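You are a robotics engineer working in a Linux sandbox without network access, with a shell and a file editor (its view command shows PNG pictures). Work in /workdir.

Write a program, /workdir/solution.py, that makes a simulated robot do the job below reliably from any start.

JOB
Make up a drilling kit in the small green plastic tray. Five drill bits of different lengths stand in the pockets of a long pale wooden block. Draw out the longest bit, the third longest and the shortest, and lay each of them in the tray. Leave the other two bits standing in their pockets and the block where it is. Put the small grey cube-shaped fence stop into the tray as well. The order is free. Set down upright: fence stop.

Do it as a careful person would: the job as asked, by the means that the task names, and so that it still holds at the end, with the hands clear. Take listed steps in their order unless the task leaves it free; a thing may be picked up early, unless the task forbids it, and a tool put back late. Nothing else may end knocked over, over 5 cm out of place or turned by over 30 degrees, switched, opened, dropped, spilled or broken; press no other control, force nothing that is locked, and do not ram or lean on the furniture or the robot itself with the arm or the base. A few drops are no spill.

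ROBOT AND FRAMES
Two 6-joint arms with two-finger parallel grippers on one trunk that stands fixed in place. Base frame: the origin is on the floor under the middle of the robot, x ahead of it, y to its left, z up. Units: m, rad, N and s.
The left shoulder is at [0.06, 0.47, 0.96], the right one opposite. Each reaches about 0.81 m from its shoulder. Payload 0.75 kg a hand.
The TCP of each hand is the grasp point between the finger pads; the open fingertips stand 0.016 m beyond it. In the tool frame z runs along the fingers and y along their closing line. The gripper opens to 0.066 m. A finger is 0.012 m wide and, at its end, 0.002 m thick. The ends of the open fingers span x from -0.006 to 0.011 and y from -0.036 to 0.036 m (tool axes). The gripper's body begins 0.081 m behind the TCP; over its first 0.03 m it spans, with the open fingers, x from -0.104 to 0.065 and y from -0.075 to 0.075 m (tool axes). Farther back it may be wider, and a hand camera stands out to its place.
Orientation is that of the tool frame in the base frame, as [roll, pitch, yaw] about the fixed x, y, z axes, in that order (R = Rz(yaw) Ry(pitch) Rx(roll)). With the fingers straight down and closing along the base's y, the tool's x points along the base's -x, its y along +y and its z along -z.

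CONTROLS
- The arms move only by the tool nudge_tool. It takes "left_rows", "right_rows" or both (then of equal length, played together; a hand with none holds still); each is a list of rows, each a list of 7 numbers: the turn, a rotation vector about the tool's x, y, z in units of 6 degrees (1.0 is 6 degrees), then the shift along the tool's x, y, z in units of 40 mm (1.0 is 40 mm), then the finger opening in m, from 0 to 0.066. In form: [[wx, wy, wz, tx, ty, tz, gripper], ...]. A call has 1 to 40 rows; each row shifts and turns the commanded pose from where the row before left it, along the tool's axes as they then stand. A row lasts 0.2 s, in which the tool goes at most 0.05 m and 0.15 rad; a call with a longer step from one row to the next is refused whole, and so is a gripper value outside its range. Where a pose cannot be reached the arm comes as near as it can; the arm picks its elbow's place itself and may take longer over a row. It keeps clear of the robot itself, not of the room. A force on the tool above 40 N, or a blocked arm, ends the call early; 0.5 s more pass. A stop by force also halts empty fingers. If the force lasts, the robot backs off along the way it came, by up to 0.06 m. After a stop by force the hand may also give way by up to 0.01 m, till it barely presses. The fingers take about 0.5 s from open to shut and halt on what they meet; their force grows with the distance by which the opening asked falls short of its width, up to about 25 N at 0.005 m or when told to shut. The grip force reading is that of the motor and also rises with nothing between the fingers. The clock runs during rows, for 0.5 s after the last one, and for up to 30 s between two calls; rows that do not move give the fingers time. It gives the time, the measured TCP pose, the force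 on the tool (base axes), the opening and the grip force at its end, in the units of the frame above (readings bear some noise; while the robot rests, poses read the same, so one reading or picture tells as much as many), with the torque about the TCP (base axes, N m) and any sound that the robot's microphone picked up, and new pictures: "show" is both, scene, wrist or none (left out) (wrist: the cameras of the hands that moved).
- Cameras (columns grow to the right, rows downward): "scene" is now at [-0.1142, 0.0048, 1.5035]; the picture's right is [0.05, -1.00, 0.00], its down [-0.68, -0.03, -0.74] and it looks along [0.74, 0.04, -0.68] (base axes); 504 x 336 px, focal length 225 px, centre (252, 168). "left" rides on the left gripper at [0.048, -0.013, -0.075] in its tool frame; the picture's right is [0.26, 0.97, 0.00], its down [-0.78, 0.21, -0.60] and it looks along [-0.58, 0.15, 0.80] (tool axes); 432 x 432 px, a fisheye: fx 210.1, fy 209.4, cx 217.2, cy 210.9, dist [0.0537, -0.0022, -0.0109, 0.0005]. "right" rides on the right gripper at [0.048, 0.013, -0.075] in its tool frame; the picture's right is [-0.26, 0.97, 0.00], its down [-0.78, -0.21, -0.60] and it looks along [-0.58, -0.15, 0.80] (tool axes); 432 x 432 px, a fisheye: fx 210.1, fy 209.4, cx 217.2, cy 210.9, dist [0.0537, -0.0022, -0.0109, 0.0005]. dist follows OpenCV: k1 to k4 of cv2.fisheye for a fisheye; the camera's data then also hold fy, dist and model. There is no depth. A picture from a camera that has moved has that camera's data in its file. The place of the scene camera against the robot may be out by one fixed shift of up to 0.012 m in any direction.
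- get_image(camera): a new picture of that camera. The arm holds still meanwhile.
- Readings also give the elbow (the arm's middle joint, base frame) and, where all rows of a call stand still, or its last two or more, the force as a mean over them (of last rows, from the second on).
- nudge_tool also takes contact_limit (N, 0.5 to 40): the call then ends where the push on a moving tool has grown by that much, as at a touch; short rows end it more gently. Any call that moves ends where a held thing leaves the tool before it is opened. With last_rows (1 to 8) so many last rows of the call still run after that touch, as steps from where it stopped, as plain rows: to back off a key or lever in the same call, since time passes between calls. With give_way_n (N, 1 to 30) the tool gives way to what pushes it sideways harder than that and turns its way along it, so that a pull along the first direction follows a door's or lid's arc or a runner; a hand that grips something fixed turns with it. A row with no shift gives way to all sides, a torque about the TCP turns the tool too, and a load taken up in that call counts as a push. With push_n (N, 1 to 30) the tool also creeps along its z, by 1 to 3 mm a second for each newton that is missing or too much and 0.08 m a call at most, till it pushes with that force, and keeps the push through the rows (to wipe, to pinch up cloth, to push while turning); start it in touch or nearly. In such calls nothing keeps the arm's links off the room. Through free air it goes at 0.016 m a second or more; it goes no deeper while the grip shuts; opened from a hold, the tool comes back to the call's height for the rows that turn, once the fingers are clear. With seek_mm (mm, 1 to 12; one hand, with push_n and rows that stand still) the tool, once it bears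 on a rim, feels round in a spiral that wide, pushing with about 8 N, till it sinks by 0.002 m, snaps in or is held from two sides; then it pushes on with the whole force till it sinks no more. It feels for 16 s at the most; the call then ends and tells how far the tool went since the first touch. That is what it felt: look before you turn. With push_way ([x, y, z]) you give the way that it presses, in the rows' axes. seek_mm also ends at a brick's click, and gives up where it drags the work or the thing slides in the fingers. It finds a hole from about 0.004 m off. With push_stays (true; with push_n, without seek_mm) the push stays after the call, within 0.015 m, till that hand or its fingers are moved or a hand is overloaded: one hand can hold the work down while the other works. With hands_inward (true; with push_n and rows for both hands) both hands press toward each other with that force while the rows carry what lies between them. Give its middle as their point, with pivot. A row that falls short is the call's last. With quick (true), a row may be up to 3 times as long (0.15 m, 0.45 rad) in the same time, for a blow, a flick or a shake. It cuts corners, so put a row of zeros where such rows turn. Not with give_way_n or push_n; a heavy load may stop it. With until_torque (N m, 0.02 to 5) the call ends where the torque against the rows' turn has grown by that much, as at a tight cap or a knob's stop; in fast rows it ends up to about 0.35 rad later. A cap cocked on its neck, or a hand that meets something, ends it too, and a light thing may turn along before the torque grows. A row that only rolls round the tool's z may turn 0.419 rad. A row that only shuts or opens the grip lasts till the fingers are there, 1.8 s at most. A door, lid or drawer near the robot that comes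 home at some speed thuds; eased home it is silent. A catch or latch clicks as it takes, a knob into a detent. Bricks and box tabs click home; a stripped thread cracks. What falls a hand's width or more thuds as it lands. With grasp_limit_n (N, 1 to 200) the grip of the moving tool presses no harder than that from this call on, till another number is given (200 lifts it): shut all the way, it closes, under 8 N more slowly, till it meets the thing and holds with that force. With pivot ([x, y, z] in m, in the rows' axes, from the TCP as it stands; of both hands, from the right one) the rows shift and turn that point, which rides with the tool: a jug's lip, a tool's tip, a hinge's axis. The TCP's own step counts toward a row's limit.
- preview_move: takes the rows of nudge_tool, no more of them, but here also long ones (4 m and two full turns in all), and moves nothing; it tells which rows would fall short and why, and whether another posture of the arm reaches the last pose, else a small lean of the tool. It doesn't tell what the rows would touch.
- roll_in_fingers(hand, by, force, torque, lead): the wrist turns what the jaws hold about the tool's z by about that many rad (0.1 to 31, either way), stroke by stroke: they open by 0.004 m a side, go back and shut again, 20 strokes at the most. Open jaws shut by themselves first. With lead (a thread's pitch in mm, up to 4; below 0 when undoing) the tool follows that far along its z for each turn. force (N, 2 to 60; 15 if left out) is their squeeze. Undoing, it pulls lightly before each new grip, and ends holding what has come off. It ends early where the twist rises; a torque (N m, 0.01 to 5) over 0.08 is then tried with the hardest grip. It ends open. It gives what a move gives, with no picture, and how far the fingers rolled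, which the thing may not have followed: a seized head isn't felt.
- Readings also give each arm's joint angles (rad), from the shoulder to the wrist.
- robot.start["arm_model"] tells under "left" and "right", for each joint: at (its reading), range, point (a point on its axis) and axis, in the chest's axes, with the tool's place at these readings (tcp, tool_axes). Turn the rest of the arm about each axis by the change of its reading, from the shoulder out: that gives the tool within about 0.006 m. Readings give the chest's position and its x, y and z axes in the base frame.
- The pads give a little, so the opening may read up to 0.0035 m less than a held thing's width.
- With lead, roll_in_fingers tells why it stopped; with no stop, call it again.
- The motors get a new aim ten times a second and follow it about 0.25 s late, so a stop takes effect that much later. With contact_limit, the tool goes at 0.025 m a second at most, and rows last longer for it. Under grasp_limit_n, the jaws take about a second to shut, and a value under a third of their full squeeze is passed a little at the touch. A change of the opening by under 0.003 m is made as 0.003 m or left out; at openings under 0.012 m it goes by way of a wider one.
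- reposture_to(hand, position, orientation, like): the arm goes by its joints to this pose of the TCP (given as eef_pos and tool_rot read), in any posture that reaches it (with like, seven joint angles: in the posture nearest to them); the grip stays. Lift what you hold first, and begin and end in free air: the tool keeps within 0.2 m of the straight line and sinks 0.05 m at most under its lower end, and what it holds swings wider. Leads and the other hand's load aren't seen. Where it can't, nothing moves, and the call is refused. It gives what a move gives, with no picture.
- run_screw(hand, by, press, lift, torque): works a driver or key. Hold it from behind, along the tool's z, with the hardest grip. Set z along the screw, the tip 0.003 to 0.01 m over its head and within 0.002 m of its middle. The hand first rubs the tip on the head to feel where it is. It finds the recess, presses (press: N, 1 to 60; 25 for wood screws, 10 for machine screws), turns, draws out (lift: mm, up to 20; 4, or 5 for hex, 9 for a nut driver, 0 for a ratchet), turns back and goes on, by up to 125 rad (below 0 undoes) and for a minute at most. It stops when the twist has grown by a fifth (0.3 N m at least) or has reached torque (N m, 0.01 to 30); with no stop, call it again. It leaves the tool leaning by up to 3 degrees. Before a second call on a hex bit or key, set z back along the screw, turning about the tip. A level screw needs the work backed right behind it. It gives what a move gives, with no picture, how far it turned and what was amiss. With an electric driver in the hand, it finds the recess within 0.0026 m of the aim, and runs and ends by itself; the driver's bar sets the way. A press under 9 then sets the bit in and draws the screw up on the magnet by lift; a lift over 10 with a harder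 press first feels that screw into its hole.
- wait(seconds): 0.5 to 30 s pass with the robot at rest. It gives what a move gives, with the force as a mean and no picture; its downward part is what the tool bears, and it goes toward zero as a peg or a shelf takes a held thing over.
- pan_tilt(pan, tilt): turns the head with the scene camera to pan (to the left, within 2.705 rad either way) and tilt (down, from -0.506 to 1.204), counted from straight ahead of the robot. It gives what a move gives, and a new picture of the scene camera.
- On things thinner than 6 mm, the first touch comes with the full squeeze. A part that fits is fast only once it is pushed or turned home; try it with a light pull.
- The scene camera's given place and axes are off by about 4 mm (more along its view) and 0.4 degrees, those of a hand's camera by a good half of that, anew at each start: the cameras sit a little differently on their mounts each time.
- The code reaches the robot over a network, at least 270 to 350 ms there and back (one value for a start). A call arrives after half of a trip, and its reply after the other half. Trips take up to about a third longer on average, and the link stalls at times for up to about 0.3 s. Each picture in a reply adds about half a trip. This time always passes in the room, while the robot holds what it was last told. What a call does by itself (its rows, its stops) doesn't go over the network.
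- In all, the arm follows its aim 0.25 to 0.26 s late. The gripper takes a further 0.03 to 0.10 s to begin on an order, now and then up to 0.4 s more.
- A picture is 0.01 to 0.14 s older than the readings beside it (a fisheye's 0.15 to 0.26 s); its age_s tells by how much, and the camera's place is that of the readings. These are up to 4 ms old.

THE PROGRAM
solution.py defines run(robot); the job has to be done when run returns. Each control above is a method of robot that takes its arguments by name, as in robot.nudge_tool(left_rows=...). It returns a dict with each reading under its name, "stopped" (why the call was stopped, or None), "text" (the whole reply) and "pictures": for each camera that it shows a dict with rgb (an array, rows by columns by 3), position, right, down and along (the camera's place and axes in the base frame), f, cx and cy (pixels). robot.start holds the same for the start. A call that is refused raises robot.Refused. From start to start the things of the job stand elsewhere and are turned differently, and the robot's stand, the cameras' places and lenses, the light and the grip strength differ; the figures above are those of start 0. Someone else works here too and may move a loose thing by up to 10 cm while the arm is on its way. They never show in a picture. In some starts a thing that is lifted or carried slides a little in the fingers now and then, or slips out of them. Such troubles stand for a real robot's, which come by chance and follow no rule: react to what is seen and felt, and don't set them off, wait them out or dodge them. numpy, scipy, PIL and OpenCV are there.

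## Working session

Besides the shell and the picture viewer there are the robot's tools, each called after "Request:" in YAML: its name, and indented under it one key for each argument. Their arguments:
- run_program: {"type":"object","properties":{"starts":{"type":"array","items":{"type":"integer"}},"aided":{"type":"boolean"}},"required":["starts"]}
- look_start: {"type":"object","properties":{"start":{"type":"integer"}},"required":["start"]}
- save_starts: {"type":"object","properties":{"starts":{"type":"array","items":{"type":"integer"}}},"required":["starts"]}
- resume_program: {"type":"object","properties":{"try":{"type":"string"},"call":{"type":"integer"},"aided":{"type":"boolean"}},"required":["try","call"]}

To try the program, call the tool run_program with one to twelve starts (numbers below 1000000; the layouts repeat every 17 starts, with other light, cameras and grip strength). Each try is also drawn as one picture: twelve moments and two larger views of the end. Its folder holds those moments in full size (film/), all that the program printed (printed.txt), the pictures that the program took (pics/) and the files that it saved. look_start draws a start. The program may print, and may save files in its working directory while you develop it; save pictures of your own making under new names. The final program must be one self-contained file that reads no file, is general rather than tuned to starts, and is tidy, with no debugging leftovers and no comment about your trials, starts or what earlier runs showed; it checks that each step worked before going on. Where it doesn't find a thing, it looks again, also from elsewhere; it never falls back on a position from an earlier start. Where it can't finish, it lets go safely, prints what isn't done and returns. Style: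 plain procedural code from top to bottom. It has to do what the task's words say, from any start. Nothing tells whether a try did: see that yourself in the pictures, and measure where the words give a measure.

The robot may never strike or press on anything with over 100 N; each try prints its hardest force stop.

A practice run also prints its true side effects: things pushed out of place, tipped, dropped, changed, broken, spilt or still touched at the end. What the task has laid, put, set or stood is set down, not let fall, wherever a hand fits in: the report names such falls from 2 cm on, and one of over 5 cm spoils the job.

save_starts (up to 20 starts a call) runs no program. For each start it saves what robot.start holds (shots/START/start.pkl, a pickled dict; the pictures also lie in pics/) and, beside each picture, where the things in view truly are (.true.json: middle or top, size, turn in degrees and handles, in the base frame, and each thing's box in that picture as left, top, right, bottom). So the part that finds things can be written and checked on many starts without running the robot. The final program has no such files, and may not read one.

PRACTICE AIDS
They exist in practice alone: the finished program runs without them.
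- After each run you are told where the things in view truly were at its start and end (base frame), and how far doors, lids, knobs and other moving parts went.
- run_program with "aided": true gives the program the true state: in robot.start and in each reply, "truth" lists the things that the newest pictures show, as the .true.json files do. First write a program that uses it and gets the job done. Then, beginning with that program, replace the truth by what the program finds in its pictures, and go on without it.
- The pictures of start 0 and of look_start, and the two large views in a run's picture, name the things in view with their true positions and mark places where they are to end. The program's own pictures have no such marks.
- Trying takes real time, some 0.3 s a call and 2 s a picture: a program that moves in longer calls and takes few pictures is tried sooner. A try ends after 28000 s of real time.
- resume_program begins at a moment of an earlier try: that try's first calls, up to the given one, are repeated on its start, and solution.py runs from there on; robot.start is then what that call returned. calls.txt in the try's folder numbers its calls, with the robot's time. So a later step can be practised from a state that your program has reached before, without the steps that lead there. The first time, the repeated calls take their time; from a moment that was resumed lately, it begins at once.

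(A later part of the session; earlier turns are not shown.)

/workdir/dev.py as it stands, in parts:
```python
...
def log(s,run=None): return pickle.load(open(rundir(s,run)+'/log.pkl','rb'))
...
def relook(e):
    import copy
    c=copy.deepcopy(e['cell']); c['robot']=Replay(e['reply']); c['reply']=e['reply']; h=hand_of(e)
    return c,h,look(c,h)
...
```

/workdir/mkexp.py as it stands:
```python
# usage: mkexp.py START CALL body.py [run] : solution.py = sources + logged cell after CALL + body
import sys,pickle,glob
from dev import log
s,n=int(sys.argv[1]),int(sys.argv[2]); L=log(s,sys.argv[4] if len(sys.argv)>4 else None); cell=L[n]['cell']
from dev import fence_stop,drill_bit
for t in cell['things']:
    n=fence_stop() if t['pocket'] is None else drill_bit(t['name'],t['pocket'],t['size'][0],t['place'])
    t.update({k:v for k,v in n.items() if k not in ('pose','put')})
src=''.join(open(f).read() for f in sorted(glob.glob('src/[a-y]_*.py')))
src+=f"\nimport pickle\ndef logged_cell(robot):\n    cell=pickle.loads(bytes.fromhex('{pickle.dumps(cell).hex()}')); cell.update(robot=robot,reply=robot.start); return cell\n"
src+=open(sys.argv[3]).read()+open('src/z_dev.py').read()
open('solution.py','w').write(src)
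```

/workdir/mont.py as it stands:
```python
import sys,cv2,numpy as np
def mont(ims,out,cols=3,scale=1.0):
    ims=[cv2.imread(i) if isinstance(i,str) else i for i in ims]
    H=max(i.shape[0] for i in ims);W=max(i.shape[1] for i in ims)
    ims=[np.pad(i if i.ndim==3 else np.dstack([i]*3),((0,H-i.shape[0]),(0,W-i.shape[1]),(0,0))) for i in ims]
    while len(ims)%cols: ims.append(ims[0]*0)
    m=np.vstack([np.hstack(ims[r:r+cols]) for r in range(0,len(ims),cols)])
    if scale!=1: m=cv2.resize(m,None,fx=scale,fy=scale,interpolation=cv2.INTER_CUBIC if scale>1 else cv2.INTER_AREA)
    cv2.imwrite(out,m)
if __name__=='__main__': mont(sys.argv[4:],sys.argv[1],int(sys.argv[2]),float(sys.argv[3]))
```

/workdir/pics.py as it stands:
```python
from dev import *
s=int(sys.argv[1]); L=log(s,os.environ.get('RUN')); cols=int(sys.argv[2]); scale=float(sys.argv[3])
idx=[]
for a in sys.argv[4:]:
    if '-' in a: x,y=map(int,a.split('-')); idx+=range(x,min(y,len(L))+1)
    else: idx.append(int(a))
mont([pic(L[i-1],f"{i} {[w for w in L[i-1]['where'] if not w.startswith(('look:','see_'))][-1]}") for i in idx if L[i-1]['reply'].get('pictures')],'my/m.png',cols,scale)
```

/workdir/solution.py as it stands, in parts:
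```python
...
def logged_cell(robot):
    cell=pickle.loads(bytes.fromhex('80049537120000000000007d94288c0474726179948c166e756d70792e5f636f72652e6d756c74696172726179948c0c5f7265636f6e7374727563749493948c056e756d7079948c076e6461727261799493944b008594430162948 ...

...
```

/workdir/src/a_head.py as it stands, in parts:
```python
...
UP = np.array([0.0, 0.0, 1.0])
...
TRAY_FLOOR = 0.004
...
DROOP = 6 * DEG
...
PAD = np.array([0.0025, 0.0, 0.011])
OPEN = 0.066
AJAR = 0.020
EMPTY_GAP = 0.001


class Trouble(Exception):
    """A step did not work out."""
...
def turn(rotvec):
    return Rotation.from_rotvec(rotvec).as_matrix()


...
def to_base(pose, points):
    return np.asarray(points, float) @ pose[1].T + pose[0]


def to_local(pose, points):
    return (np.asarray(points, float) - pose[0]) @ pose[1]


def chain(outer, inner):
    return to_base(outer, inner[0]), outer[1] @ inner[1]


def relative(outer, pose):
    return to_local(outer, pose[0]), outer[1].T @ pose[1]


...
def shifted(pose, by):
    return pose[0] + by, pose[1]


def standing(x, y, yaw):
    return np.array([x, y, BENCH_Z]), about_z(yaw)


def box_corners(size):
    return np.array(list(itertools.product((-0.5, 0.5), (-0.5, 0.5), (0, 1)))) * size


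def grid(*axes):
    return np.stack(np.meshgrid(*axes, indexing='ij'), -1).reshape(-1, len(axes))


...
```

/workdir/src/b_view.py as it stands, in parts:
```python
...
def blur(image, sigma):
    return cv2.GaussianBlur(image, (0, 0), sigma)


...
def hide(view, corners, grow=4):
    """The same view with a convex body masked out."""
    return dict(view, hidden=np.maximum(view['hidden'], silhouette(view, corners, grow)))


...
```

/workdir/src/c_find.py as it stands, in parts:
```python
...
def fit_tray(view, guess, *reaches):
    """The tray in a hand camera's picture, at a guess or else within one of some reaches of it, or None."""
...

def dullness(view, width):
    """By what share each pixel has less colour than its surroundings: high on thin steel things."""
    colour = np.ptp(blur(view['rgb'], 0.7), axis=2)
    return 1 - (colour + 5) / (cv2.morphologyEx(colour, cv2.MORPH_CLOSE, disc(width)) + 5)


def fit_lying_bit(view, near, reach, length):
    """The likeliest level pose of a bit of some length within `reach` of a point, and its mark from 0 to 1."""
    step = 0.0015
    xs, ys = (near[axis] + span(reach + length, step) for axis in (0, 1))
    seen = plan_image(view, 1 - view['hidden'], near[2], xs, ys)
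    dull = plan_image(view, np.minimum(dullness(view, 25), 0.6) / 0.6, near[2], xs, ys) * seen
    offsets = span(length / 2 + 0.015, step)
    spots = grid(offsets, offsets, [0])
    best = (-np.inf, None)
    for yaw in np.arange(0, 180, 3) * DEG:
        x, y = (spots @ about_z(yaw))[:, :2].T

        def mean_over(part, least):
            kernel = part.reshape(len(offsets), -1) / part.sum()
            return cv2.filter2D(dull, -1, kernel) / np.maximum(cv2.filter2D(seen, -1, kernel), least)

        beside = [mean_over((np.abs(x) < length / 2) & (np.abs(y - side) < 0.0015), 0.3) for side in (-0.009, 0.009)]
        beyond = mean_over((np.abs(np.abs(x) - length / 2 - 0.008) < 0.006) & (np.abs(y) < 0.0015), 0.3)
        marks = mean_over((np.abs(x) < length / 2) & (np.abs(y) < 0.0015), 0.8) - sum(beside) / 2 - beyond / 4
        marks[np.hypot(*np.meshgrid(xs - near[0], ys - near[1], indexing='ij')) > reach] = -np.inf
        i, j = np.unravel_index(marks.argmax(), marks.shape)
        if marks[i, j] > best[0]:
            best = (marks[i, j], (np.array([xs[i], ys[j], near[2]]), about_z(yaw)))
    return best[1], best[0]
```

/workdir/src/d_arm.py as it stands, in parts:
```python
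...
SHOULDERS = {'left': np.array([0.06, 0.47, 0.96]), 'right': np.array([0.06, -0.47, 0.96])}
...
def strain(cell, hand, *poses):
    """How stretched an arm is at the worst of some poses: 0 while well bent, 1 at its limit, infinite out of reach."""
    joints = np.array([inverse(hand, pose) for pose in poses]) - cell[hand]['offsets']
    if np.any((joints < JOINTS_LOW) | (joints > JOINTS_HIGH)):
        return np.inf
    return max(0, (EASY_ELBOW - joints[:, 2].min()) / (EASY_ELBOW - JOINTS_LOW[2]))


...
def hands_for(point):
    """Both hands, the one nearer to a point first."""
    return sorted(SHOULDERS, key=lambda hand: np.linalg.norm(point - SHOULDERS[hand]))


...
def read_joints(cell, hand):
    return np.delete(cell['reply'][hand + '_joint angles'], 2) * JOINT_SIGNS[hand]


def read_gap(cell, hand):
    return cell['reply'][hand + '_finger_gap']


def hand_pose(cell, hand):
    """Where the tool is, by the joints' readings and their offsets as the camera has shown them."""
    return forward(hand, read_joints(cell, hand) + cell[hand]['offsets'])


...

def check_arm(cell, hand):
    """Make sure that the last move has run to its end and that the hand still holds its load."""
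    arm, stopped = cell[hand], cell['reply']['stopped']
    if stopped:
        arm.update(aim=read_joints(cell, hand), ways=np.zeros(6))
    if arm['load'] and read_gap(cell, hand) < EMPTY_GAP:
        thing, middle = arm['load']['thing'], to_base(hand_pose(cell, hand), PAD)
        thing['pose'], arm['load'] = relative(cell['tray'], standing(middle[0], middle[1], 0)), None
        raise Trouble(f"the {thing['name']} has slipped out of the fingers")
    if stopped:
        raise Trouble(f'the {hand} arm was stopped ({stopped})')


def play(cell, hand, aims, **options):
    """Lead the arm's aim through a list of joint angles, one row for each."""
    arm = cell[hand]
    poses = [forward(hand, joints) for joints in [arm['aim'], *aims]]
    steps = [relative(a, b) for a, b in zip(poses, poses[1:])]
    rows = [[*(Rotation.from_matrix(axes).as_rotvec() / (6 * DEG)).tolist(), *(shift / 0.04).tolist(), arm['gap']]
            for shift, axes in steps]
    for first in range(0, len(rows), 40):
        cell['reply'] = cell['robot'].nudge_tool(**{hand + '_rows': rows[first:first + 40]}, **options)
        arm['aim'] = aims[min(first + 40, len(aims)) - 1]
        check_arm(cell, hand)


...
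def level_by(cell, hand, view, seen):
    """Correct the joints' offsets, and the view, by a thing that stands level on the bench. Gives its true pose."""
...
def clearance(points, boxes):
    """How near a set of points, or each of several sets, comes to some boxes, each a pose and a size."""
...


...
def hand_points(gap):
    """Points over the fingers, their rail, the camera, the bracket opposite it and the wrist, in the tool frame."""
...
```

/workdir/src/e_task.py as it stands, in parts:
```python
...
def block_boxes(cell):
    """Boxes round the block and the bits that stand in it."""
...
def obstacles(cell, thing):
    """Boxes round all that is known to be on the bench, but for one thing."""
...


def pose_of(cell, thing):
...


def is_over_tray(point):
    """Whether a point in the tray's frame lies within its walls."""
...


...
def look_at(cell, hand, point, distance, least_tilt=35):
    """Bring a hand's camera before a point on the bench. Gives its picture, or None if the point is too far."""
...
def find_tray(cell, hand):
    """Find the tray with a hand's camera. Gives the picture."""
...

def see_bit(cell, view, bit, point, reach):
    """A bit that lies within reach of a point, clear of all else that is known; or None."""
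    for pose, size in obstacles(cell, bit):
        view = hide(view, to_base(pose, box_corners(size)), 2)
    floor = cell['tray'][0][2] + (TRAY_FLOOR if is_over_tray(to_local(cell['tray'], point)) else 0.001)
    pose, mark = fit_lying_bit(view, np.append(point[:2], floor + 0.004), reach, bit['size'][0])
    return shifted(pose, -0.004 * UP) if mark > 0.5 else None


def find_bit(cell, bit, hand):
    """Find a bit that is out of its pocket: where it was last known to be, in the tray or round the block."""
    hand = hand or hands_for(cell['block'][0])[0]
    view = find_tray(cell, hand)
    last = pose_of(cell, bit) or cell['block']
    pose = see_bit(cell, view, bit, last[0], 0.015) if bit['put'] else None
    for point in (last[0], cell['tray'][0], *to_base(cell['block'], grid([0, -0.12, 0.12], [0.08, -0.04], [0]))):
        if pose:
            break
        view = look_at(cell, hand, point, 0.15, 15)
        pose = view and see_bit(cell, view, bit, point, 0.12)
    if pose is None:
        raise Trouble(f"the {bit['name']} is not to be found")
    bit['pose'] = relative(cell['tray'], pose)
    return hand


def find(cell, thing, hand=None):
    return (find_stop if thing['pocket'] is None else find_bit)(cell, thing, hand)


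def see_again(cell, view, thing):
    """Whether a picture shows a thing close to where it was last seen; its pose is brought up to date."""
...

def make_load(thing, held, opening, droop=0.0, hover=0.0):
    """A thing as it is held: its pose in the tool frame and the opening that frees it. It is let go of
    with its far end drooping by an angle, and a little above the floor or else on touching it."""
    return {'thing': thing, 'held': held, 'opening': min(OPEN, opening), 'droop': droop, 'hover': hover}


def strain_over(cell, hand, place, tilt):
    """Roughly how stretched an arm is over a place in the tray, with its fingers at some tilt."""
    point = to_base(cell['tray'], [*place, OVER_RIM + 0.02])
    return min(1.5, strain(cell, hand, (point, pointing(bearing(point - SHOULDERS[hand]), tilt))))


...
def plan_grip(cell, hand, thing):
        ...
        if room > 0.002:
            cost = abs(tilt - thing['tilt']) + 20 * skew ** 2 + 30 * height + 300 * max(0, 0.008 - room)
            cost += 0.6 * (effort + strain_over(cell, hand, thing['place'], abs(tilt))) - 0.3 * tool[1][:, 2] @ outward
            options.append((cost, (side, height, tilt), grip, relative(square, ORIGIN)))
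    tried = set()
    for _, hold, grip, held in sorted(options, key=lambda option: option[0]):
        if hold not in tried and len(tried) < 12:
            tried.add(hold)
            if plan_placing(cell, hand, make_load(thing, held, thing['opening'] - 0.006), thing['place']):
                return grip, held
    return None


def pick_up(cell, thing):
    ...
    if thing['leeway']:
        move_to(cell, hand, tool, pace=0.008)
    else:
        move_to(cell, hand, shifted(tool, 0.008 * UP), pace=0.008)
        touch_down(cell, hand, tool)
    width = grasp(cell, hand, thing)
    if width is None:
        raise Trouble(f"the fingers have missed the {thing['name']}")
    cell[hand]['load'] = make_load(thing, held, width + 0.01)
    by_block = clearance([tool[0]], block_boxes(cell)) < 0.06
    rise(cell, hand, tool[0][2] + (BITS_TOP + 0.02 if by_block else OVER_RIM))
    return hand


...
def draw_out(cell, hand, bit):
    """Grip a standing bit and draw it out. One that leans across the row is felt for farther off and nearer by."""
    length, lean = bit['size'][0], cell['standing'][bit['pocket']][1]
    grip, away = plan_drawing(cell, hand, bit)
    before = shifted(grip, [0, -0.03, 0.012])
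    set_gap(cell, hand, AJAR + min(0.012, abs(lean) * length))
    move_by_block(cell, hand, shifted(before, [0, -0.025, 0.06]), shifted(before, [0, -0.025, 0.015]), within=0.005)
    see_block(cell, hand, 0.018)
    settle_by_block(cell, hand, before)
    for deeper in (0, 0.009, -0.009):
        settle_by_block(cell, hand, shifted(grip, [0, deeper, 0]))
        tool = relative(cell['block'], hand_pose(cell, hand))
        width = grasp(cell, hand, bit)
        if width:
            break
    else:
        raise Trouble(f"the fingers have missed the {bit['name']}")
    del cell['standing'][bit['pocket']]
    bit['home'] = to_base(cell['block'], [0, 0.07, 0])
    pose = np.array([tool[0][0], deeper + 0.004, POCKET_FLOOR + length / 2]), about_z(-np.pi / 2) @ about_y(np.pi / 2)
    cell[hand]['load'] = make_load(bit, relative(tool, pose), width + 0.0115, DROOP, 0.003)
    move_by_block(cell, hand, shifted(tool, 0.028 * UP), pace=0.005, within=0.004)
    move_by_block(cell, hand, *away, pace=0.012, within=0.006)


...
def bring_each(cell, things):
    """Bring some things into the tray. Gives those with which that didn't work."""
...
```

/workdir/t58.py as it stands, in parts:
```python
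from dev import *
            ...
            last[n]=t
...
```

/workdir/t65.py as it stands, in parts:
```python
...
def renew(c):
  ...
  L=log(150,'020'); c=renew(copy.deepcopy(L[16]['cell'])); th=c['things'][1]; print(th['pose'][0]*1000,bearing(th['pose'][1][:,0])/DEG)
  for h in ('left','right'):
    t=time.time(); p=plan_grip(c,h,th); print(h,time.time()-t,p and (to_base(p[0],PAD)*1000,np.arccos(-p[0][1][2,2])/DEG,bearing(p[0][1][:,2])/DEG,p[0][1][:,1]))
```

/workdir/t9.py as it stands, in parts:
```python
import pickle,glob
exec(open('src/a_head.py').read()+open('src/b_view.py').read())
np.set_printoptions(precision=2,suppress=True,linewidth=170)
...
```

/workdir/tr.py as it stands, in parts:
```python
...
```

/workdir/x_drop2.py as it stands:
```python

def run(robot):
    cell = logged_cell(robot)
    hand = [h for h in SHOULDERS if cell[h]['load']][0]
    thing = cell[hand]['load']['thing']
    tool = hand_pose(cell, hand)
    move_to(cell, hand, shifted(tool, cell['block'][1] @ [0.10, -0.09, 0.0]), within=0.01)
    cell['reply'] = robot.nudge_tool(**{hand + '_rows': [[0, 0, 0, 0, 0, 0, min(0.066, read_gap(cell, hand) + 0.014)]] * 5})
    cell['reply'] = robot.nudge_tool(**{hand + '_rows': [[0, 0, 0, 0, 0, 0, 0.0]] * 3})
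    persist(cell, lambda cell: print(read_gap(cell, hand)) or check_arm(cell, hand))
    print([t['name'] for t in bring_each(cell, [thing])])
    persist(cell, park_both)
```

View /workdir/my/m.png

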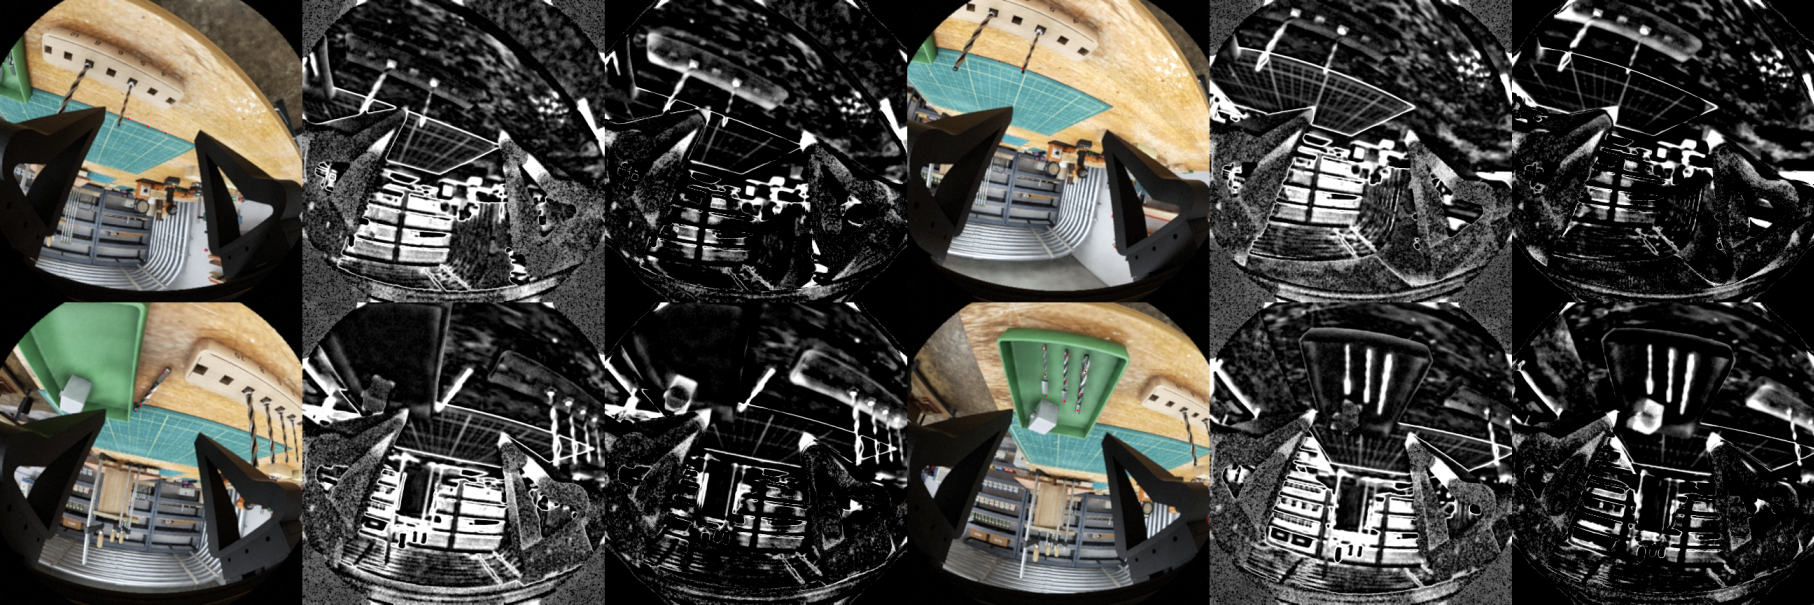

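```bash
cd /workdir && cat > t67.py <<'EOF'
from t65 import *
import dev
def variant(w,k):
    def f(view,width):
        rgb=blur(view['rgb'],0.7); around=np.ptp(cv2.medianBlur(rgb.astype(np.uint8),w),axis=2).astype(np.float32)
        return np.maximum(around-np.ptp(rgb,axis=2),0)/(around+k)
    return f
cases=[]
for s in (119,132,144,150):
    L=log(s,'016')
    for i,e in enumerate(L):
        if any(n[0]=='fit_lying_bit' for n in e['notes']):
            c,h,v=relook(e); tray=fit_tray(v,c['tray'],0.036); c['tray']=level_by(c,h,v,tray); renew(c)
            for t in c['things'][1:]:
                if t['put'] and len([n for n in e['notes'] if n[0]=='fit_lying_bit'])>1: cases.append(('tray',c,v,t,pose_of(c,t)[0],0.015))
for run,kind,k in (('020','wood',1),('021','none',3)):
    L=log(150,run)
    for i,e in enumerate(L[:70]):
        for n in e['notes']:
            if n[0]=='fit_lying_bit':
                c,h,v=relook(e); renew(c); cases.append((kind,c,v,c['things'][k],n[1][0][0],0.03))
pickle.dump([(k,{a:b for a,b in c.items() if a not in('robot','reply')},*r) for k,c,*r in cases],open('my/bitcases.pkl','wb'))
marks=[]
inner=dev.fit_lying_bit
def spy(*a): o=inner(*a); marks.append(round(float(o[1]),2)); return o
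dev.fit_lying_bit=spy
for name,f in (('old',dev.dullness),('35,25',variant(35,25)),('45,25',variant(45,25)),('45,40',variant(45,40))):
    dev.dullness=f; out={}
    for k,c,v,t,p,r in cases: see_bit(c,v,t,p,r); out.setdefault(k,[]).append(marks[-1])
    print(name,out)
EOF
python3 t67.py
```

```text
old {'tray': [0.8, 0.88, 0.79, 0.81, 0.89, 0.88, 0.82, 0.87, 0.77, 0.79, 0.88, 0.84], 'wood': [0.75, 0.68, 0.7, 0.67], 'none': [0.59, 0.83, 0.66, 0.64, 0.51]}
35,25 {'tray': [0.6, 0.71, 0.6, 0.78, 0.75, 0.71, 0.73, 0.69, 0.63, 0.7, 0.75, 0.62], 'wood': [0.75, 0.76, 0.76, 0.76], 'none': [0.39, 0.48, 0.33, 0.35, 0.17]}
45,25 {'tray': [0.6, 0.71, 0.61, 0.77, 0.73, 0.69, 0.72, 0.69, 0.64, 0.69, 0.73, 0.63], 'wood': [0.77, 0.77, 0.77, 0.77], 'none': [0.37, 0.45, 0.33, 0.32, 0.16]}
45,40 {'tray': [0.49, 0.58, 0.51, 0.62, 0.59, 0.56, 0.58, 0.56, 0.52, 0.56, 0.6, 0.51], 'wood': [0.7, 0.7, 0.7, 0.7], 'none': [0.3, 0.37, 0.27, 0.26, 0.13]}
```

```bash
cd /workdir && python3 - <<'EOF'
s=open('src/c_find.py').read()
old=s[s.index("def dullness(view, width):"):s.index("def fit_lying_bit")]
new='''def dullness(view):
    """By what share each pixel has less colour than its surroundings: high on thin steel things."""
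    rgb = blur(view['rgb'], 0.7)
    around = np.ptp(cv2.medianBlur(rgb.astype(np.uint8), 45), axis=2).astype(np.float32)
    return np.maximum(around - np.ptp(rgb, axis=2), 0) / (around + 25)


'''
s=s.replace(old,new).replace("dullness(view, 25)","dullness(view)")
open('src/c_find.py','w').write(s)

s=open('src/d_arm.py').read()
old=s[s.index("def check_arm"):s.index("def play(")]
new='''def check_arm(cell, hand):
    """Make sure that the last move has run to its end and that the hand still holds its load.

    The pads give so much that a thin bit may read as no gap at all, so that alone doesn't show it to be lost.
    """
    arm, stopped, gap = cell[hand], cell['reply']['stopped'], read_gap(cell, hand)
    if stopped:
        arm.update(aim=read_joints(cell, hand), ways=np.zeros(6))
    if arm['load'] and gap < EMPTY_GAP and (stopped or arm['load']['width'] > gap + PAD_GIVE):
        thing, middle = arm['load']['thing'], to_base(hand_pose(cell, hand), PAD)
        thing['pose'], arm['load'] = relative(cell['tray'], standing(middle[0], middle[1], 0)), None
        raise Trouble(f"the {thing['name']} has slipped out of the fingers")
    if stopped:
        raise Trouble(f'the {hand} arm was stopped ({stopped})')


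'''
s=s.replace(old,new)
open('src/d_arm.py','w').write(s)

s=open('src/a_head.py').read()
s=s.replace("EMPTY_GAP = 0.001\n","EMPTY_GAP = 0.001\nPAD_GIVE = 0.0035\n")
open('src/a_head.py','w').write(s)

s=open('src/e_task.py').read()
old=s[s.index("def make_load"):s.index("def strain_over")]
new='''def make_load(thing, held, width, droop=0.0, hover=0.0):
    """A thing as it is held: its pose in the tool frame, its width as read and the opening that frees it. It is
    let go of with its far end drooping by an angle, and a little above the floor or else on touching it."""
    return {'thing': thing, 'held': held, 'width': width, 'opening': min(OPEN, width + 0.011), 'droop': droop,
            'hover': hover}


'''
s=s.replace(old,new)
s=s.replace("make_load(thing, held, thing['opening'] - 0.006)","make_load(thing, held, thing['core'] @ np.abs(held[1][1]))")
s=s.replace("make_load(thing, held, width + 0.01)","make_load(thing, held, width)")
s=s.replace("make_load(bit, relative(tool, pose), width + 0.0115, DROOP, 0.003)","make_load(bit, relative(tool, pose), width, DROOP, 0.003)")
old=s[s.index("def see_bit("):s.index("def find(cell")]
new='''def see_bit(cell, view, bit, point, reach):
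    """A bit that lies within reach of a point, clear of all else that is known; or None.

    The wider the search, the plainer the bit has to show.
    """
    for pose, size in obstacles(cell, bit):
        view = hide(view, to_base(pose, box_corners(size)), 2)
    floor = cell['tray'][0][2] + (TRAY_FLOOR if is_over_tray(to_local(cell['tray'], point)) else 0.001)
    pose, mark = fit_lying_bit(view, np.append(point[:2], floor + 0.004), reach, bit['size'][0])
    return shifted(pose, -0.004 * UP) if mark > 0.36 + 1.2 * reach else None


def find_bit(cell, bit, hand):
    """Find a bit that is out of its pocket: where it was last known to be, in the tray or round the block."""
    hand = hand or hands_for(cell['block'][0])[0]
    view = find_tray(cell, hand)
    last = pose_of(cell, bit) or cell['block']
    pose = see_bit(cell, view, bit, last[0], 0.015) if bit['put'] else None
    for point in (last[0], cell['tray'][0], *to_base(cell['block'], grid([0, -0.12, 0.12], [0.08, -0.04], [0]))):
        if pose:
            break
        view = look_at(cell, hand, point, 0.15, 15)
        pose = view and see_bit(cell, view, bit, point, 0.12)
    if pose is None:
        bit.update(pose=None, put=False)
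        raise Trouble(f"the {bit['name']} is not to be found")
    bit['pose'] = relative(cell['tray'], pose)
    return hand


'''
s=s.replace(old,new)
open('src/e_task.py','w').write(s)

s=open('mkexp.py').read()
s=s.replace("src=''.join","""for h in ('left','right'):
    if cell[h]['load']: cell[h]['load'].setdefault('width',cell[h]['load']['opening']-0.0115)
src=''.join""",1)
open('mkexp.py','w').write(s)
EOF
sed -i 's/\[0.10, -0.09, 0.0\]), within=0.01)/[0.0, 0.07, 0.0]), shifted(tool, cell["block"][1] @ [-0.07, 0.07, -0.02]), within=0.01)/' x_drop2.py
python3 show.py 119 1 170 016 | grep -n "carry_over" | cut -c1-100
```

```text
32:32 put_in_tray:1227>carry_over>travel g42  miss[ 1.2 -0.7  0.7] 
67:67 put_in_tray:1227>carry_over>travel g8  miss[ 0.9  0.3 -2.3] 
99:99 put_in_tray:1227>carry_over>travel g4  miss[-0.5 -0.9  2. ] 
131:131 put_in_tray:1227>carry_over>travel g2   
132:132 put_in_tray:1227>carry_over>travel g2  miss[-1.9  0.7  3.6] 
```

```bash
cd /workdir && python3 mkexp.py 119 98 x_drop2.py 016
```

```text
(no output)
```

Request:
resume_program:
  try: "016_start119"
  call: 98
  aided: true

```text
start 119: the program ran to its end; ended at 913 s after 299 calls; force stops 0; side effects: 6 mm drill bit was let fall 4 cm into its place; picture: runs/022_start119/film.png
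truly, at the start (base frame, m): 10 mm drill bit middle [0.502, 0.05, 0.924], turned -135.0 degrees; kit tray top [0.424, -0.099, 0.866], turned -45.0 degrees; 6 mm drill bit middle [0.544, 0.092, 0.912], turned -135.0 degrees; 4 mm drill bit middle [0.587, 0.134, 0.906], turned -135.0 degrees; fence stop middle [0.711, -0.198, 0.884], turned 57.0 degrees; kit tray middle [0.424, -0.099, 0.877], turned -45.0 degrees; 8 mm drill bit middle [0.523, 0.071, 0.918], turned -135.0 degrees; drill bit block middle [0.544, 0.092, 0.872], turned -135.0 degrees; 5 mm drill bit middle [0.566, 0.113, 0.909], turned -135.0 degrees
truly, at the end (base frame, m): 10 mm drill bit middle [0.437, -0.07, 0.87], turned 49.0 degrees; kit tray top [0.424, -0.099, 0.866], turned -45.0 degrees; 6 mm drill bit middle [0.589, 0.006, 0.908], turned -125.0 degrees; 4 mm drill bit middle [0.587, 0.134, 0.906], turned -135.0 degrees; fence stop middle [0.447, -0.147, 0.887], turned 42.0 degrees
0.0
Trouble: the third longest bit has slipped out of the fingers.
0.0
Trouble: the third longest bit is not to be found.
Trouble: the third longest bit is not to be found.
Trouble: the third longest bit is not to be found.
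Trouble: the third longest bit is not to be found.
Trouble: the third longest bit is not to be found.
Trouble: the third longest bit is not to be found.
['third longest bit']
calls 299 pictures 60
```

```bash
cd /workdir && python3 tr.py 119 022 "6 mm" | cut -c1-250; RUN=022 python3 pics.py 119 4 0.75 1-120; python3 t58.py 022
```

```text
1 move_to>travel g4.4  tool[583.9   9.3 980.2] z[0.51, -0.5, -0.7] | [0.589, 0.004, 0.954] t0 y-125.0 | 
2  g18.2  tool[584.4   9.9 978.8] z[0.51, -0.5, -0.7] | [0.589, 0.006, 0.908] t0 y-125.0 | 
8 take>find_block>look g65.9  tool[ 489.2  152.3 1069.8] z[0.52, -0.51, -0.68] |  | fit_block[539.   91.7 861.1]-136,[0.3 0.1]
12 find_tray>look_at>look g65.9  tool[ 369.4  -16.8 1000.1] z[0.32, -0.48, -0.81] |  | fit_tray[ 421.2 -100.8  856.9]-46,[-0.   0.1]
17 find_bit>look_at>look g65.9  tool[ 519.5   66.2 1023.9] z[0.39, -0.33, -0.86] |  | lying[658.2 -58.1 865.7]141 mark 0.41
22 find_bit>look_at>look g65.9  tool[383.6 -39.2 986.6] z[0.28, -0.43, -0.86] |  | lying[ 472.2 -150.3  868.7]129 mark 0.30
27 find_bit>look_at>look g65.9  tool[483.6 126.9 983.9] z[0.61, -0.49, -0.63] |  | lying[558.  -60.1 865.7]48 mark 0.39
32 find_bit>look_at>look g65.9  tool[485.8 144.7 997.8] z[0.21, -0.15, -0.96] |  | lying[395.3  99.8 865.7]57 mark 0.46
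37 find_bit>look_at>look g65.9  tool[ 589.8  171.6 1005.8] z[0.51, -0.28, -0.82] |  | lying[764.5 159.6 865.7]45 mark 0.40
42 find_bit>look_at>look g65.9  tool[ 568.1  222.6 1003. ] z[0.25, -0.11, -0.96] |  | lying[519.2 186.1 865.7]42 mark 0.22
47 find_bit>look_at>look g65.9  tool[462.    6.8 984.2] z[0.33, -0.38, -0.87] |  | lying[ 612.6 -101.4  865.7]138 mark 0.33
52 find_bit>look_at>look g65.9  tool[ 403.8   66.2 1001.3] z[0.18, -0.2, -0.96] |  | lying[325.4  21.1 865.7]45 mark 0.36
57 take>find_block>look g65.9  tool[ 487.1  151.3 1068.2] z[0.53, -0.52, -0.67] |  | fit_block[540.5  92.2 864. ]-136,[ 0.1 -0. ]
61 find_tray>look_at>look g65.9  tool[372.5 -20.1 997.6] z[0.32, -0.49, -0.81] |  | fit_tray[ 421.9 -100.6  859.4]-46,[-0.2  0.3]
66 find_bit>look_at>look g65.9  tool[505.3 124.5 997.3] z[0.29, -0.21, -0.93] |  | lying[519.7 187.  865.8]42 mark 0.28
71 find_bit>look_at>look g65.9  tool[385.9 -39.6 989. ] z[0.29, -0.44, -0.85] |  | lying[ 457.2 -131.1  868.8]132 mark 0.39
76 find_bit>look_at>look g65.9  tool[484.9 127.6 983.2] z[0.61, -0.49, -0.63] |  | lying[555.6 -56.7 865.8]48 mark 0.37
81 find_bit>look_at>look g65.9  tool[487.7 144.9 995.8] z[0.22, -0.15, -0.96] |  | lying[396.  103.4 865.8]57 mark 0.47
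86 find_bit>look_at>look g65.9  tool[ 592.2  170.9 1010.3] z[0.51, -0.28, -0.81] |  | lying[760.7 159.8 865.8]45 mark 0.38
91 find_bit>look_at>look g65.9  tool[ 570.3  221.3 1009.8] z[0.26, -0.12, -0.96] |  | lying[515.6 186.4 865.8]42 mark 0.33
96 find_bit>look_at>look g65.9  tool[465.5   6.5 987.4] z[0.34, -0.38, -0.86] |  | lying[ 611.5 -102.3  865.8]135 mark 0.32
101 find_bit>look_at>look g65.9  tool[ 404.4   65.3 1002.7] z[0.18, -0.2, -0.96] |  | lying[337.9  48.8 865.8]63 mark 0.34
106 take>find_block>look g65.9  tool[ 489.9  150.8 1068.5] z[0.52, -0.53, -0.67] |  | fit_block[539.4  92.3 863.7]-136,[ 0.3 -0.1]
110 find_tray>look_at>look g65.9  tool[373.  -18.6 999.2] z[0.32, -0.48, -0.81] |  | fit_tray[ 420.6 -100.2  856.8]-46,[-0.1  0.1]
115 find_bit>look_at>look g65.9  tool[493.9 133.5 990. ] z[0.34, -0.26, -0.9] |  | lying[632.1  15.8 865.7]48 mark 0.23
120 find_bit>look_at>look g65.9  tool[383.8 -38.7 985. ] z[0.28, -0.42, -0.86] |  | lying[ 468.7 -145.2  868.7]132 mark 0.29
125 find_bit>look_at>look g65.9  tool[483.4 127.5 983.7] z[0.61, -0.49, -0.63] |  | lying[558.3 -61.6 865.7]48 mark 0.37
130 find_bit>look_at>look g65.9  tool[487.4 145.2 998.9] z[0.22, -0.15, -0.97] |  | lying[397.5 101.8 865.7]54 mark 0.47
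135 find_bit>look_at>look g65.9  tool[ 592.8  170.2 1009.7] z[0.51, -0.28, -0.81] |  | lying[765.1 157.7 865.7]45 mark 0.38
140 find_bit>look_at>look g65.9  tool[ 569.1  223.  1005.5] z[0.25, -0.11, -0.96] |  | lying[517.4 186.  865.7]42 mark 0.21
145 find_bit>look_at>look g65.9  tool[464.2   5.9 986.8] z[0.35, -0.39, -0.86] |  | lying[ 613.9 -102.4  865.7]138 mark 0.33
150 find_bit>look_at>look g65.9  tool[ 404.8   66.2 1003.1] z[0.18, -0.19, -0.96] |  | lying[324.1  23.5 865.7]45 mark 0.34
155 take>find_block>look g65.9  tool[ 489.9  150.8 1069. ] z[0.52, -0.52, -0.67] |  | fit_block[540.2  93.2 864.5]-136,[ 0.2 -0.4]
159 find_tray>look_at>look g65.9  tool[ 371.3  -18.3 1000. ] z[0.32, -0.48, -0.82] |  | fit_tray[ 421.  -101.7  858.7]-46,[-0.2  0.4]
164 find_bit>look_at>look g65.9  tool[508.4 127.  994.9] z[0.28, -0.2, -0.94] |  | lying[467.9   5.5 865.7]135 mark 0.25
169 find_bit>look_at>look g65.9  tool[384.2 -39.5 984.9] z[0.28, -0.42, -0.86] |  | lying[ 465.1 -142.3  868.7]132 mark 0.27
174 find_bit>look_at>look g65.9  tool[485.  126.3 983.5] z[0.61, -0.49, -0.62] |  | lying[554.7 -56.8 865.7]48 mark 0.37
179 find_bit>look_at>look g65.9  tool[488.5 145.6 997.9] z[0.22, -0.15, -0.97] |  | lying[396.7 101.9 865.7]54 mark 0.47
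184 find_bit>look_at>look g65.9  tool[ 593.1  170.8 1009.5] z[0.51, -0.28, -0.81] |  | lying[761.4 158.2 865.7]45 mark 0.39
189 find_bit>look_at>look g65.9  tool[ 570.5  223.1 1008.3] z[0.26, -0.11, -0.96] |  | lying[654.4 295.9 865.7]87 mark 0.19
194 find_bit>look_at>look g65.9  tool[466.2   6.6 989.7] z[0.35, -0.39, -0.85] |  | lying[ 610.5 -102.2  865.7]135 mark 0.34
199 find_bit>look_at>look g65.9  tool[ 406.5   65.3 1005.4] z[0.19, -0.2, -0.96] |  | lying[338.6  48.9 865.7]63 mark 0.35
204 take>find_block>look g65.9  tool[ 489.9  150.7 1070.9] z[0.52, -0.52, -0.68] |  | fit_block[539.   92.4 862.2]-136,[ 0.3 -0.3]
208 find_tray>look_at>look g65.9  tool[372.  -19.  996.7] z[0.32, -0.48, -0.81] |  | fit_tray[ 419.7 -101.8  859.1]-46,[-0.1  0.3]
213 find_bit>look_at>look g65.9  tool[496.1 132.3 994.6] z[0.35, -0.25, -0.9] |  | lying[517.8 186.2 865.8]42 mark 0.25
218 find_bit>look_at>look g65.9  tool[382.8 -39.8 987.6] z[0.28, -0.42, -0.86] |  | lying[ 459.6 -138.4  868.8]132 mark 0.36
223 find_bit>look_at>look g65.9  tool[485.  126.8 984.1] z[0.61, -0.48, -0.63] |  | lying[555.  -59.2 865.8]48 mark 0.36
228 find_bit>look_at>look g65.9  tool[487.5 145.9 996.8] z[0.22, -0.15, -0.96] |  | lying[394.2 102.6 865.8]57 mark 0.46
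233 find_bit>look_at>look g65.9  tool[ 592.8  170.5 1010.4] z[0.51, -0.28, -0.81] |  | lying[758.8 157.1 865.8]45 mark 0.39
238 find_bit>look_at>look g65.9  tool[ 571.6  221.  1007.7] z[0.26, -0.11, -0.96] |  | lying[517.  185.4 865.8]42 mark 0.21
243 find_bit>look_at>look g65.9  tool[463.4   7.  987.6] z[0.34, -0.38, -0.86] |  | lying[ 613.7 -106.1  865.8]135 mark 0.32
248 find_bit>look_at>look g65.9  tool[ 403.4   65.9 1002.5] z[0.19, -0.2, -0.96] |  | lying[320.8  22.8 865.8]45 mark 0.36
253 take>find_block>look g65.9  tool[ 491.   152.  1069.7] z[0.52, -0.52, -0.68] |  | fit_block[539.   91.7 863. ]-136,[ 0.1 -0.3]
257 find_tray>look_at>look g65.9  tool[ 370.5  -19.8 1000.3] z[0.33, -0.48, -0.81] |  | fit_tray[ 418.8 -101.3  858.2]-47,[0.1 0.4]
262 find_bit>look_at>look g65.9  tool[504.3 124.3 997.8] z[0.29, -0.2, -0.94] |  | lying[466.    5.7 865.7]135 mark 0.21
267 find_bit>look_at>look g65.9  tool[382.7 -39.6 984.2] z[0.28, -0.42, -0.86] |  | lying[ 463.7 -144.   868.7]129 mark 0.35
272 find_bit>look_at>look g65.9  tool[486.4 126.  983.8] z[0.61, -0.48, -0.63] |  | lying[552.7 -59.6 865.7]48 mark 0.37
277 find_bit>look_at>look g65.9  tool[485.6 144.  995.6] z[0.22, -0.15, -0.96] |  | lying[393.3 103.6 865.7]57 mark 0.46
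282 find_bit>look_at>look g65.9  tool[ 593.6  169.8 1010.6] z[0.51, -0.28, -0.81] |  | lying[762.5 156.7 865.7]45 mark 0.39
287 find_bit>look_at>look g65.9  tool[ 570.3  220.6 1001.5] z[0.25, -0.11, -0.96] |  | lying[516.1 186.5 865.7]42 mark 0.20
292 find_bit>look_at>look g65.9  tool[464.1   6.  987.1] z[0.35, -0.37, -0.86] |  | lying[ 610.  -103.5  865.7]135 mark 0.32
297 find_bit>look_at>look g65.9  tool[ 405.3   65.7 1003.5] z[0.19, -0.2, -0.96] |  | lying[321.6  23.7 865.7]42 mark 0.34
```

View /workdir/my/m.png

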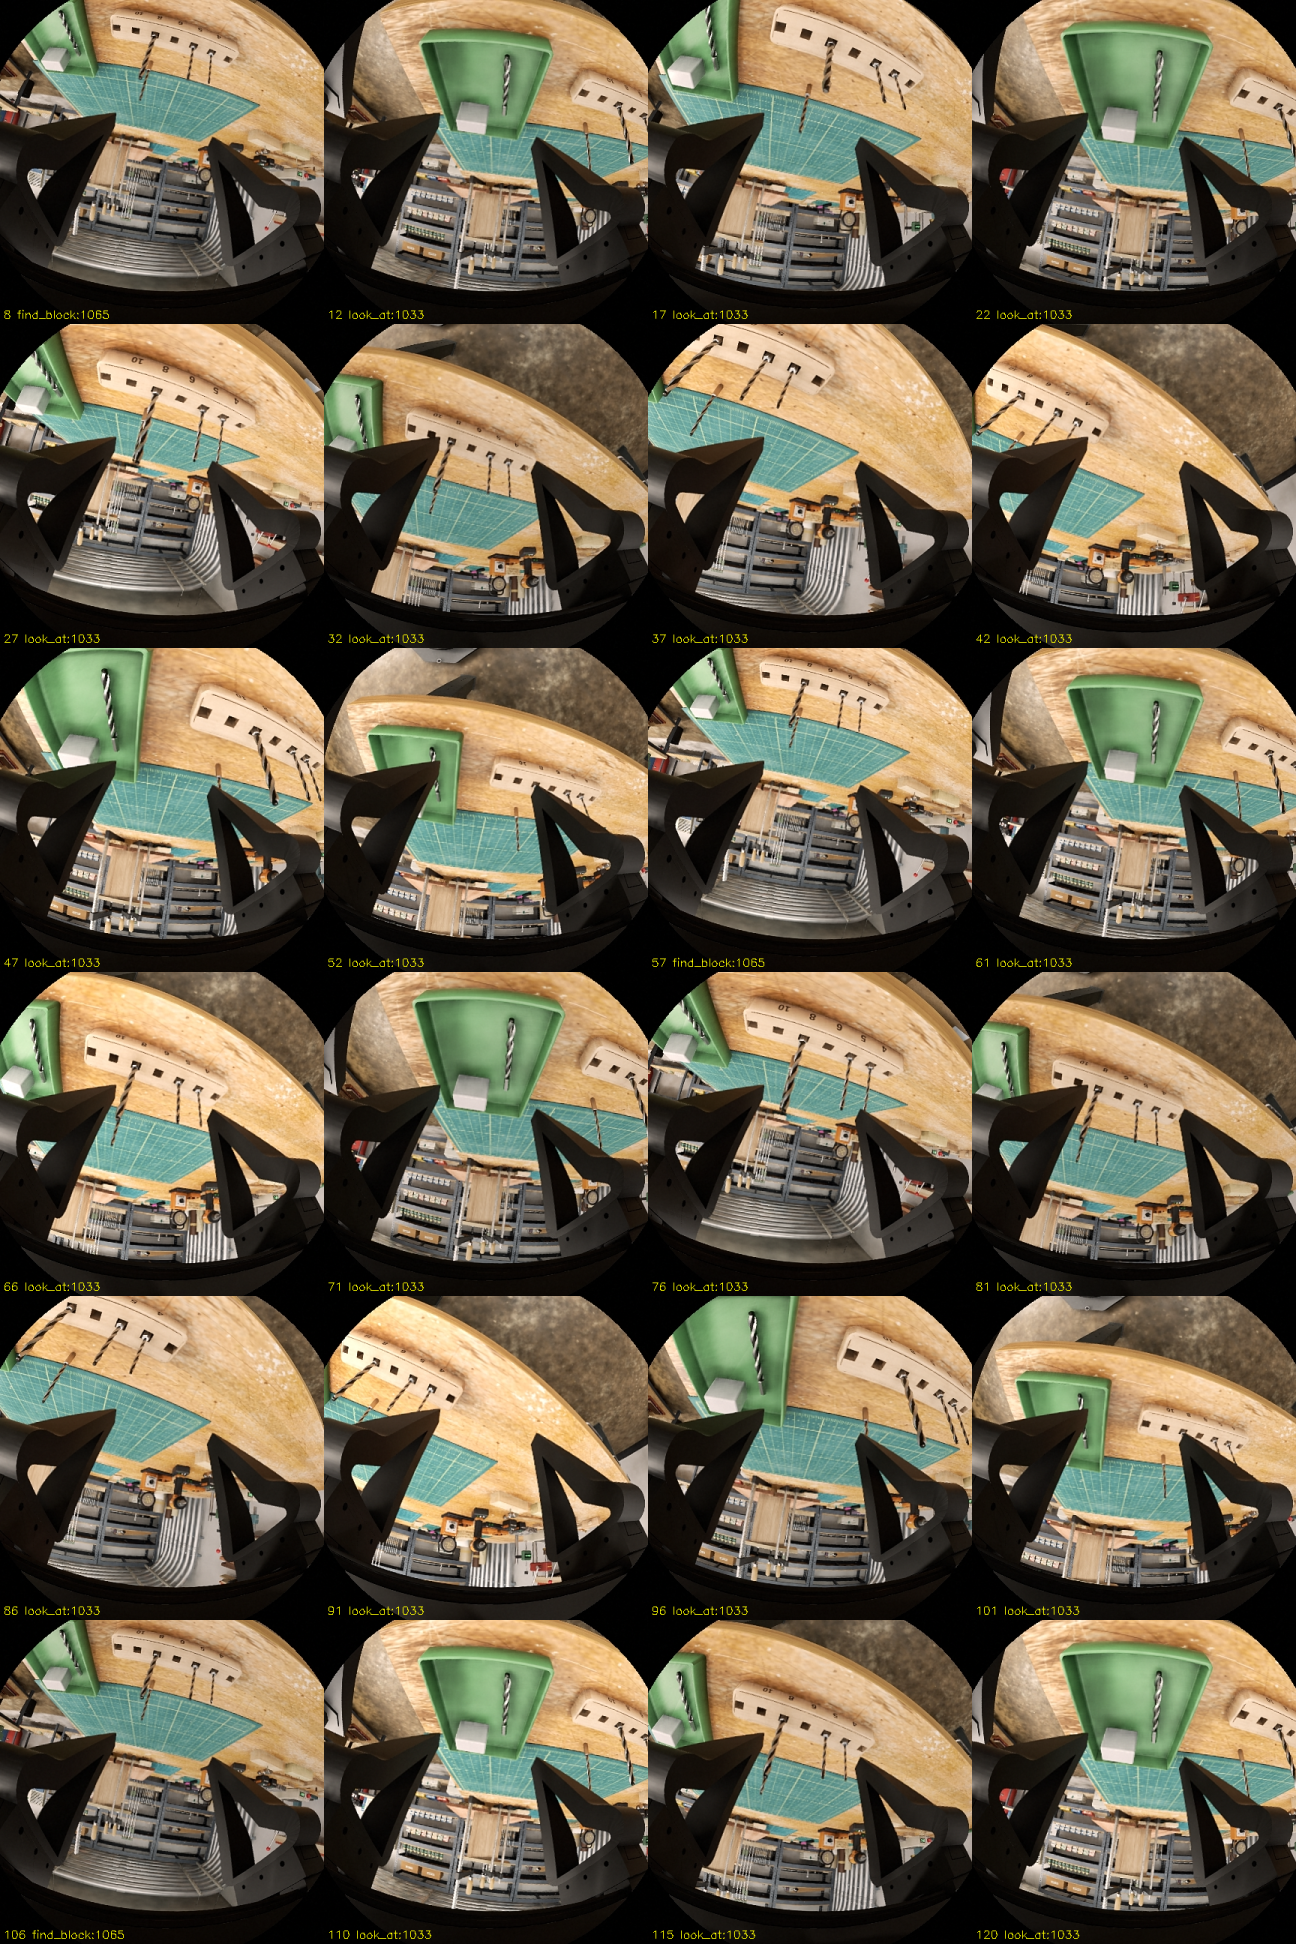

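```bash
cd /workdir && sed -i 's/shifted(tool, cell\["block"\]\[1\] @ \[-0.07, 0.07, -0.02\]), within=0.01)/(tool[0] + cell["block"][1] @ [-0.09, 0.035, -0.05], turn(cell["block"][1][:, 0] * 0.6) @ tool[1]), within=0.01)/; s/\[0.0, 0.07, 0.0\]/[0.0, 0.04, 0.0]/' x_drop2.py && cat >> x_drop2.py <<'EOF'


def persist(cell, step, *details):
    for _ in range(3):
        try:
            return step(cell, *details)
        except (Trouble, cell['robot'].Refused) as trouble:
            print(f'Trouble: {trouble}.')
EOF
python3 - <<'EOF'
import sys; sys.path.insert(0,'/workdir')
from dev import *
L=log(119,'016'); c=L[98]['cell']; c['reply']=L[97]['reply']; tool=hand_pose(c,'left')
for sgn in (1,-1):
  for dz in (-0.05,-0.02):
    t=(tool[0] + c["block"][1] @ [-0.09, 0.045, dz], turn(c["block"][1][:, 0] * 0.5*sgn) @ tool[1])
    b=relative(c['block'],chain(t,c['left']['load']['held'])); print(sgn,dz,b[0]*1000,b[1][:,0].round(2).tolist(),t[1][:,2].round(2).tolist(),strain(c,'left',t),clearance(to_base(t,hand_points(.01)),block_boxes(c)))
EOF
```

```text
1 -0.05 [ 9.2 84.9 73.2] [-0.0, 0.48, -0.88] [0.67, -0.68, -0.28] inf 0.0
1 -0.02 [  9.2  84.9 103.2] [-0.0, 0.48, -0.88] [0.67, -0.68, -0.28] 0 0.0007123887847217038
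-1 -0.05 [ 9.2 60.3 63.3] [-0.0, -0.48, -0.88] [0.2, -0.2, -0.96] inf 0.018293220320801985
-1 -0.02 [ 9.2 60.3 93.3] [-0.0, -0.48, -0.88] [0.2, -0.2, -0.96] inf 0.03648323322989904
```

```bash
cd /workdir && cat > x_letgo.py <<'EOF'

def run(robot):
    cell = logged_cell(robot)
    hand = [h for h in SHOULDERS if cell[h]['load']][0]
    thing = cell[hand]['load']['thing']
    print(persist(cell, let_go))
    print([t['name'] for t in bring_each(cell, [thing])])
    persist(cell, park_both)


def persist(cell, step, *details):
    for _ in range(3):
        try:
            return step(cell, *details)
        except (Trouble, cell['robot'].Refused) as trouble:
            print(f'Trouble: {trouble}.')
EOF
python3 mkexp.py 119 98 x_letgo.py 016
```

```text
(no output)
```

Request:
resume_program:
  try: "016_start119"
  call: 98
  aided: true

```text
start 119: the program ran to its end; ended at 255 s after 2 calls; force stops 0; side effects: drill bit is still touched; picture: runs/023_start119/film.png
truly, at the start (base frame, m): 10 mm drill bit middle [0.502, 0.05, 0.924], turned -135.0 degrees; kit tray top [0.424, -0.099, 0.866], turned -45.0 degrees; 6 mm drill bit middle [0.544, 0.092, 0.912], turned -135.0 degrees; 4 mm drill bit middle [0.587, 0.134, 0.906], turned -135.0 degrees; fence stop middle [0.711, -0.198, 0.884], turned 57.0 degrees; kit tray middle [0.424, -0.099, 0.877], turned -45.0 degrees; 8 mm drill bit middle [0.523, 0.071, 0.918], turned -135.0 degrees; drill bit block middle [0.544, 0.092, 0.872], turned -135.0 degrees; 5 mm drill bit middle [0.566, 0.113, 0.909], turned -135.0 degrees
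truly, at the end (base frame, m): 10 mm drill bit middle [0.437, -0.07, 0.87], turned 49.0 degrees; kit tray top [0.424, -0.099, 0.866], turned -45.0 degrees; 6 mm drill bit middle [0.246, 0.555, 1.092], turned -88.0 degrees; 4 mm drill bit middle [0.587, 0.134, 0.906], turned -135.0 degrees; fence stop middle [0.447, -0.147, 0.887], turned 42.0 degrees
Trouble: there is no room for the third longest bit.
Trouble: there is no room for the third longest bit.
Trouble: there is no room for the third longest bit.
None
Trouble: there is no room for the third longest bit.
Trouble: there is no room for the third longest bit.
Trouble: there is no room for the third longest bit.
['third longest bit']
calls 2 pictures 0
```

```bash
cd /workdir && python3 tr.py 119 023 "6 mm" | cut -c1-220 | head -50; python3 t58.py 023
```

```text
1 rise>move_to>travel g4.6  tool[ 485.5    9.5 1074.8] z[0.5, -0.5, -0.71] | [0.491, 0.005, 1.05] t1 y-134.0 | 
2 park_both>park>swing_to g4.6  tool[ 257.   554.7 1116.1] z[0.17, 0.01, -0.99] | [0.247, 0.554, 1.093] t36 y-88.0 | 
```

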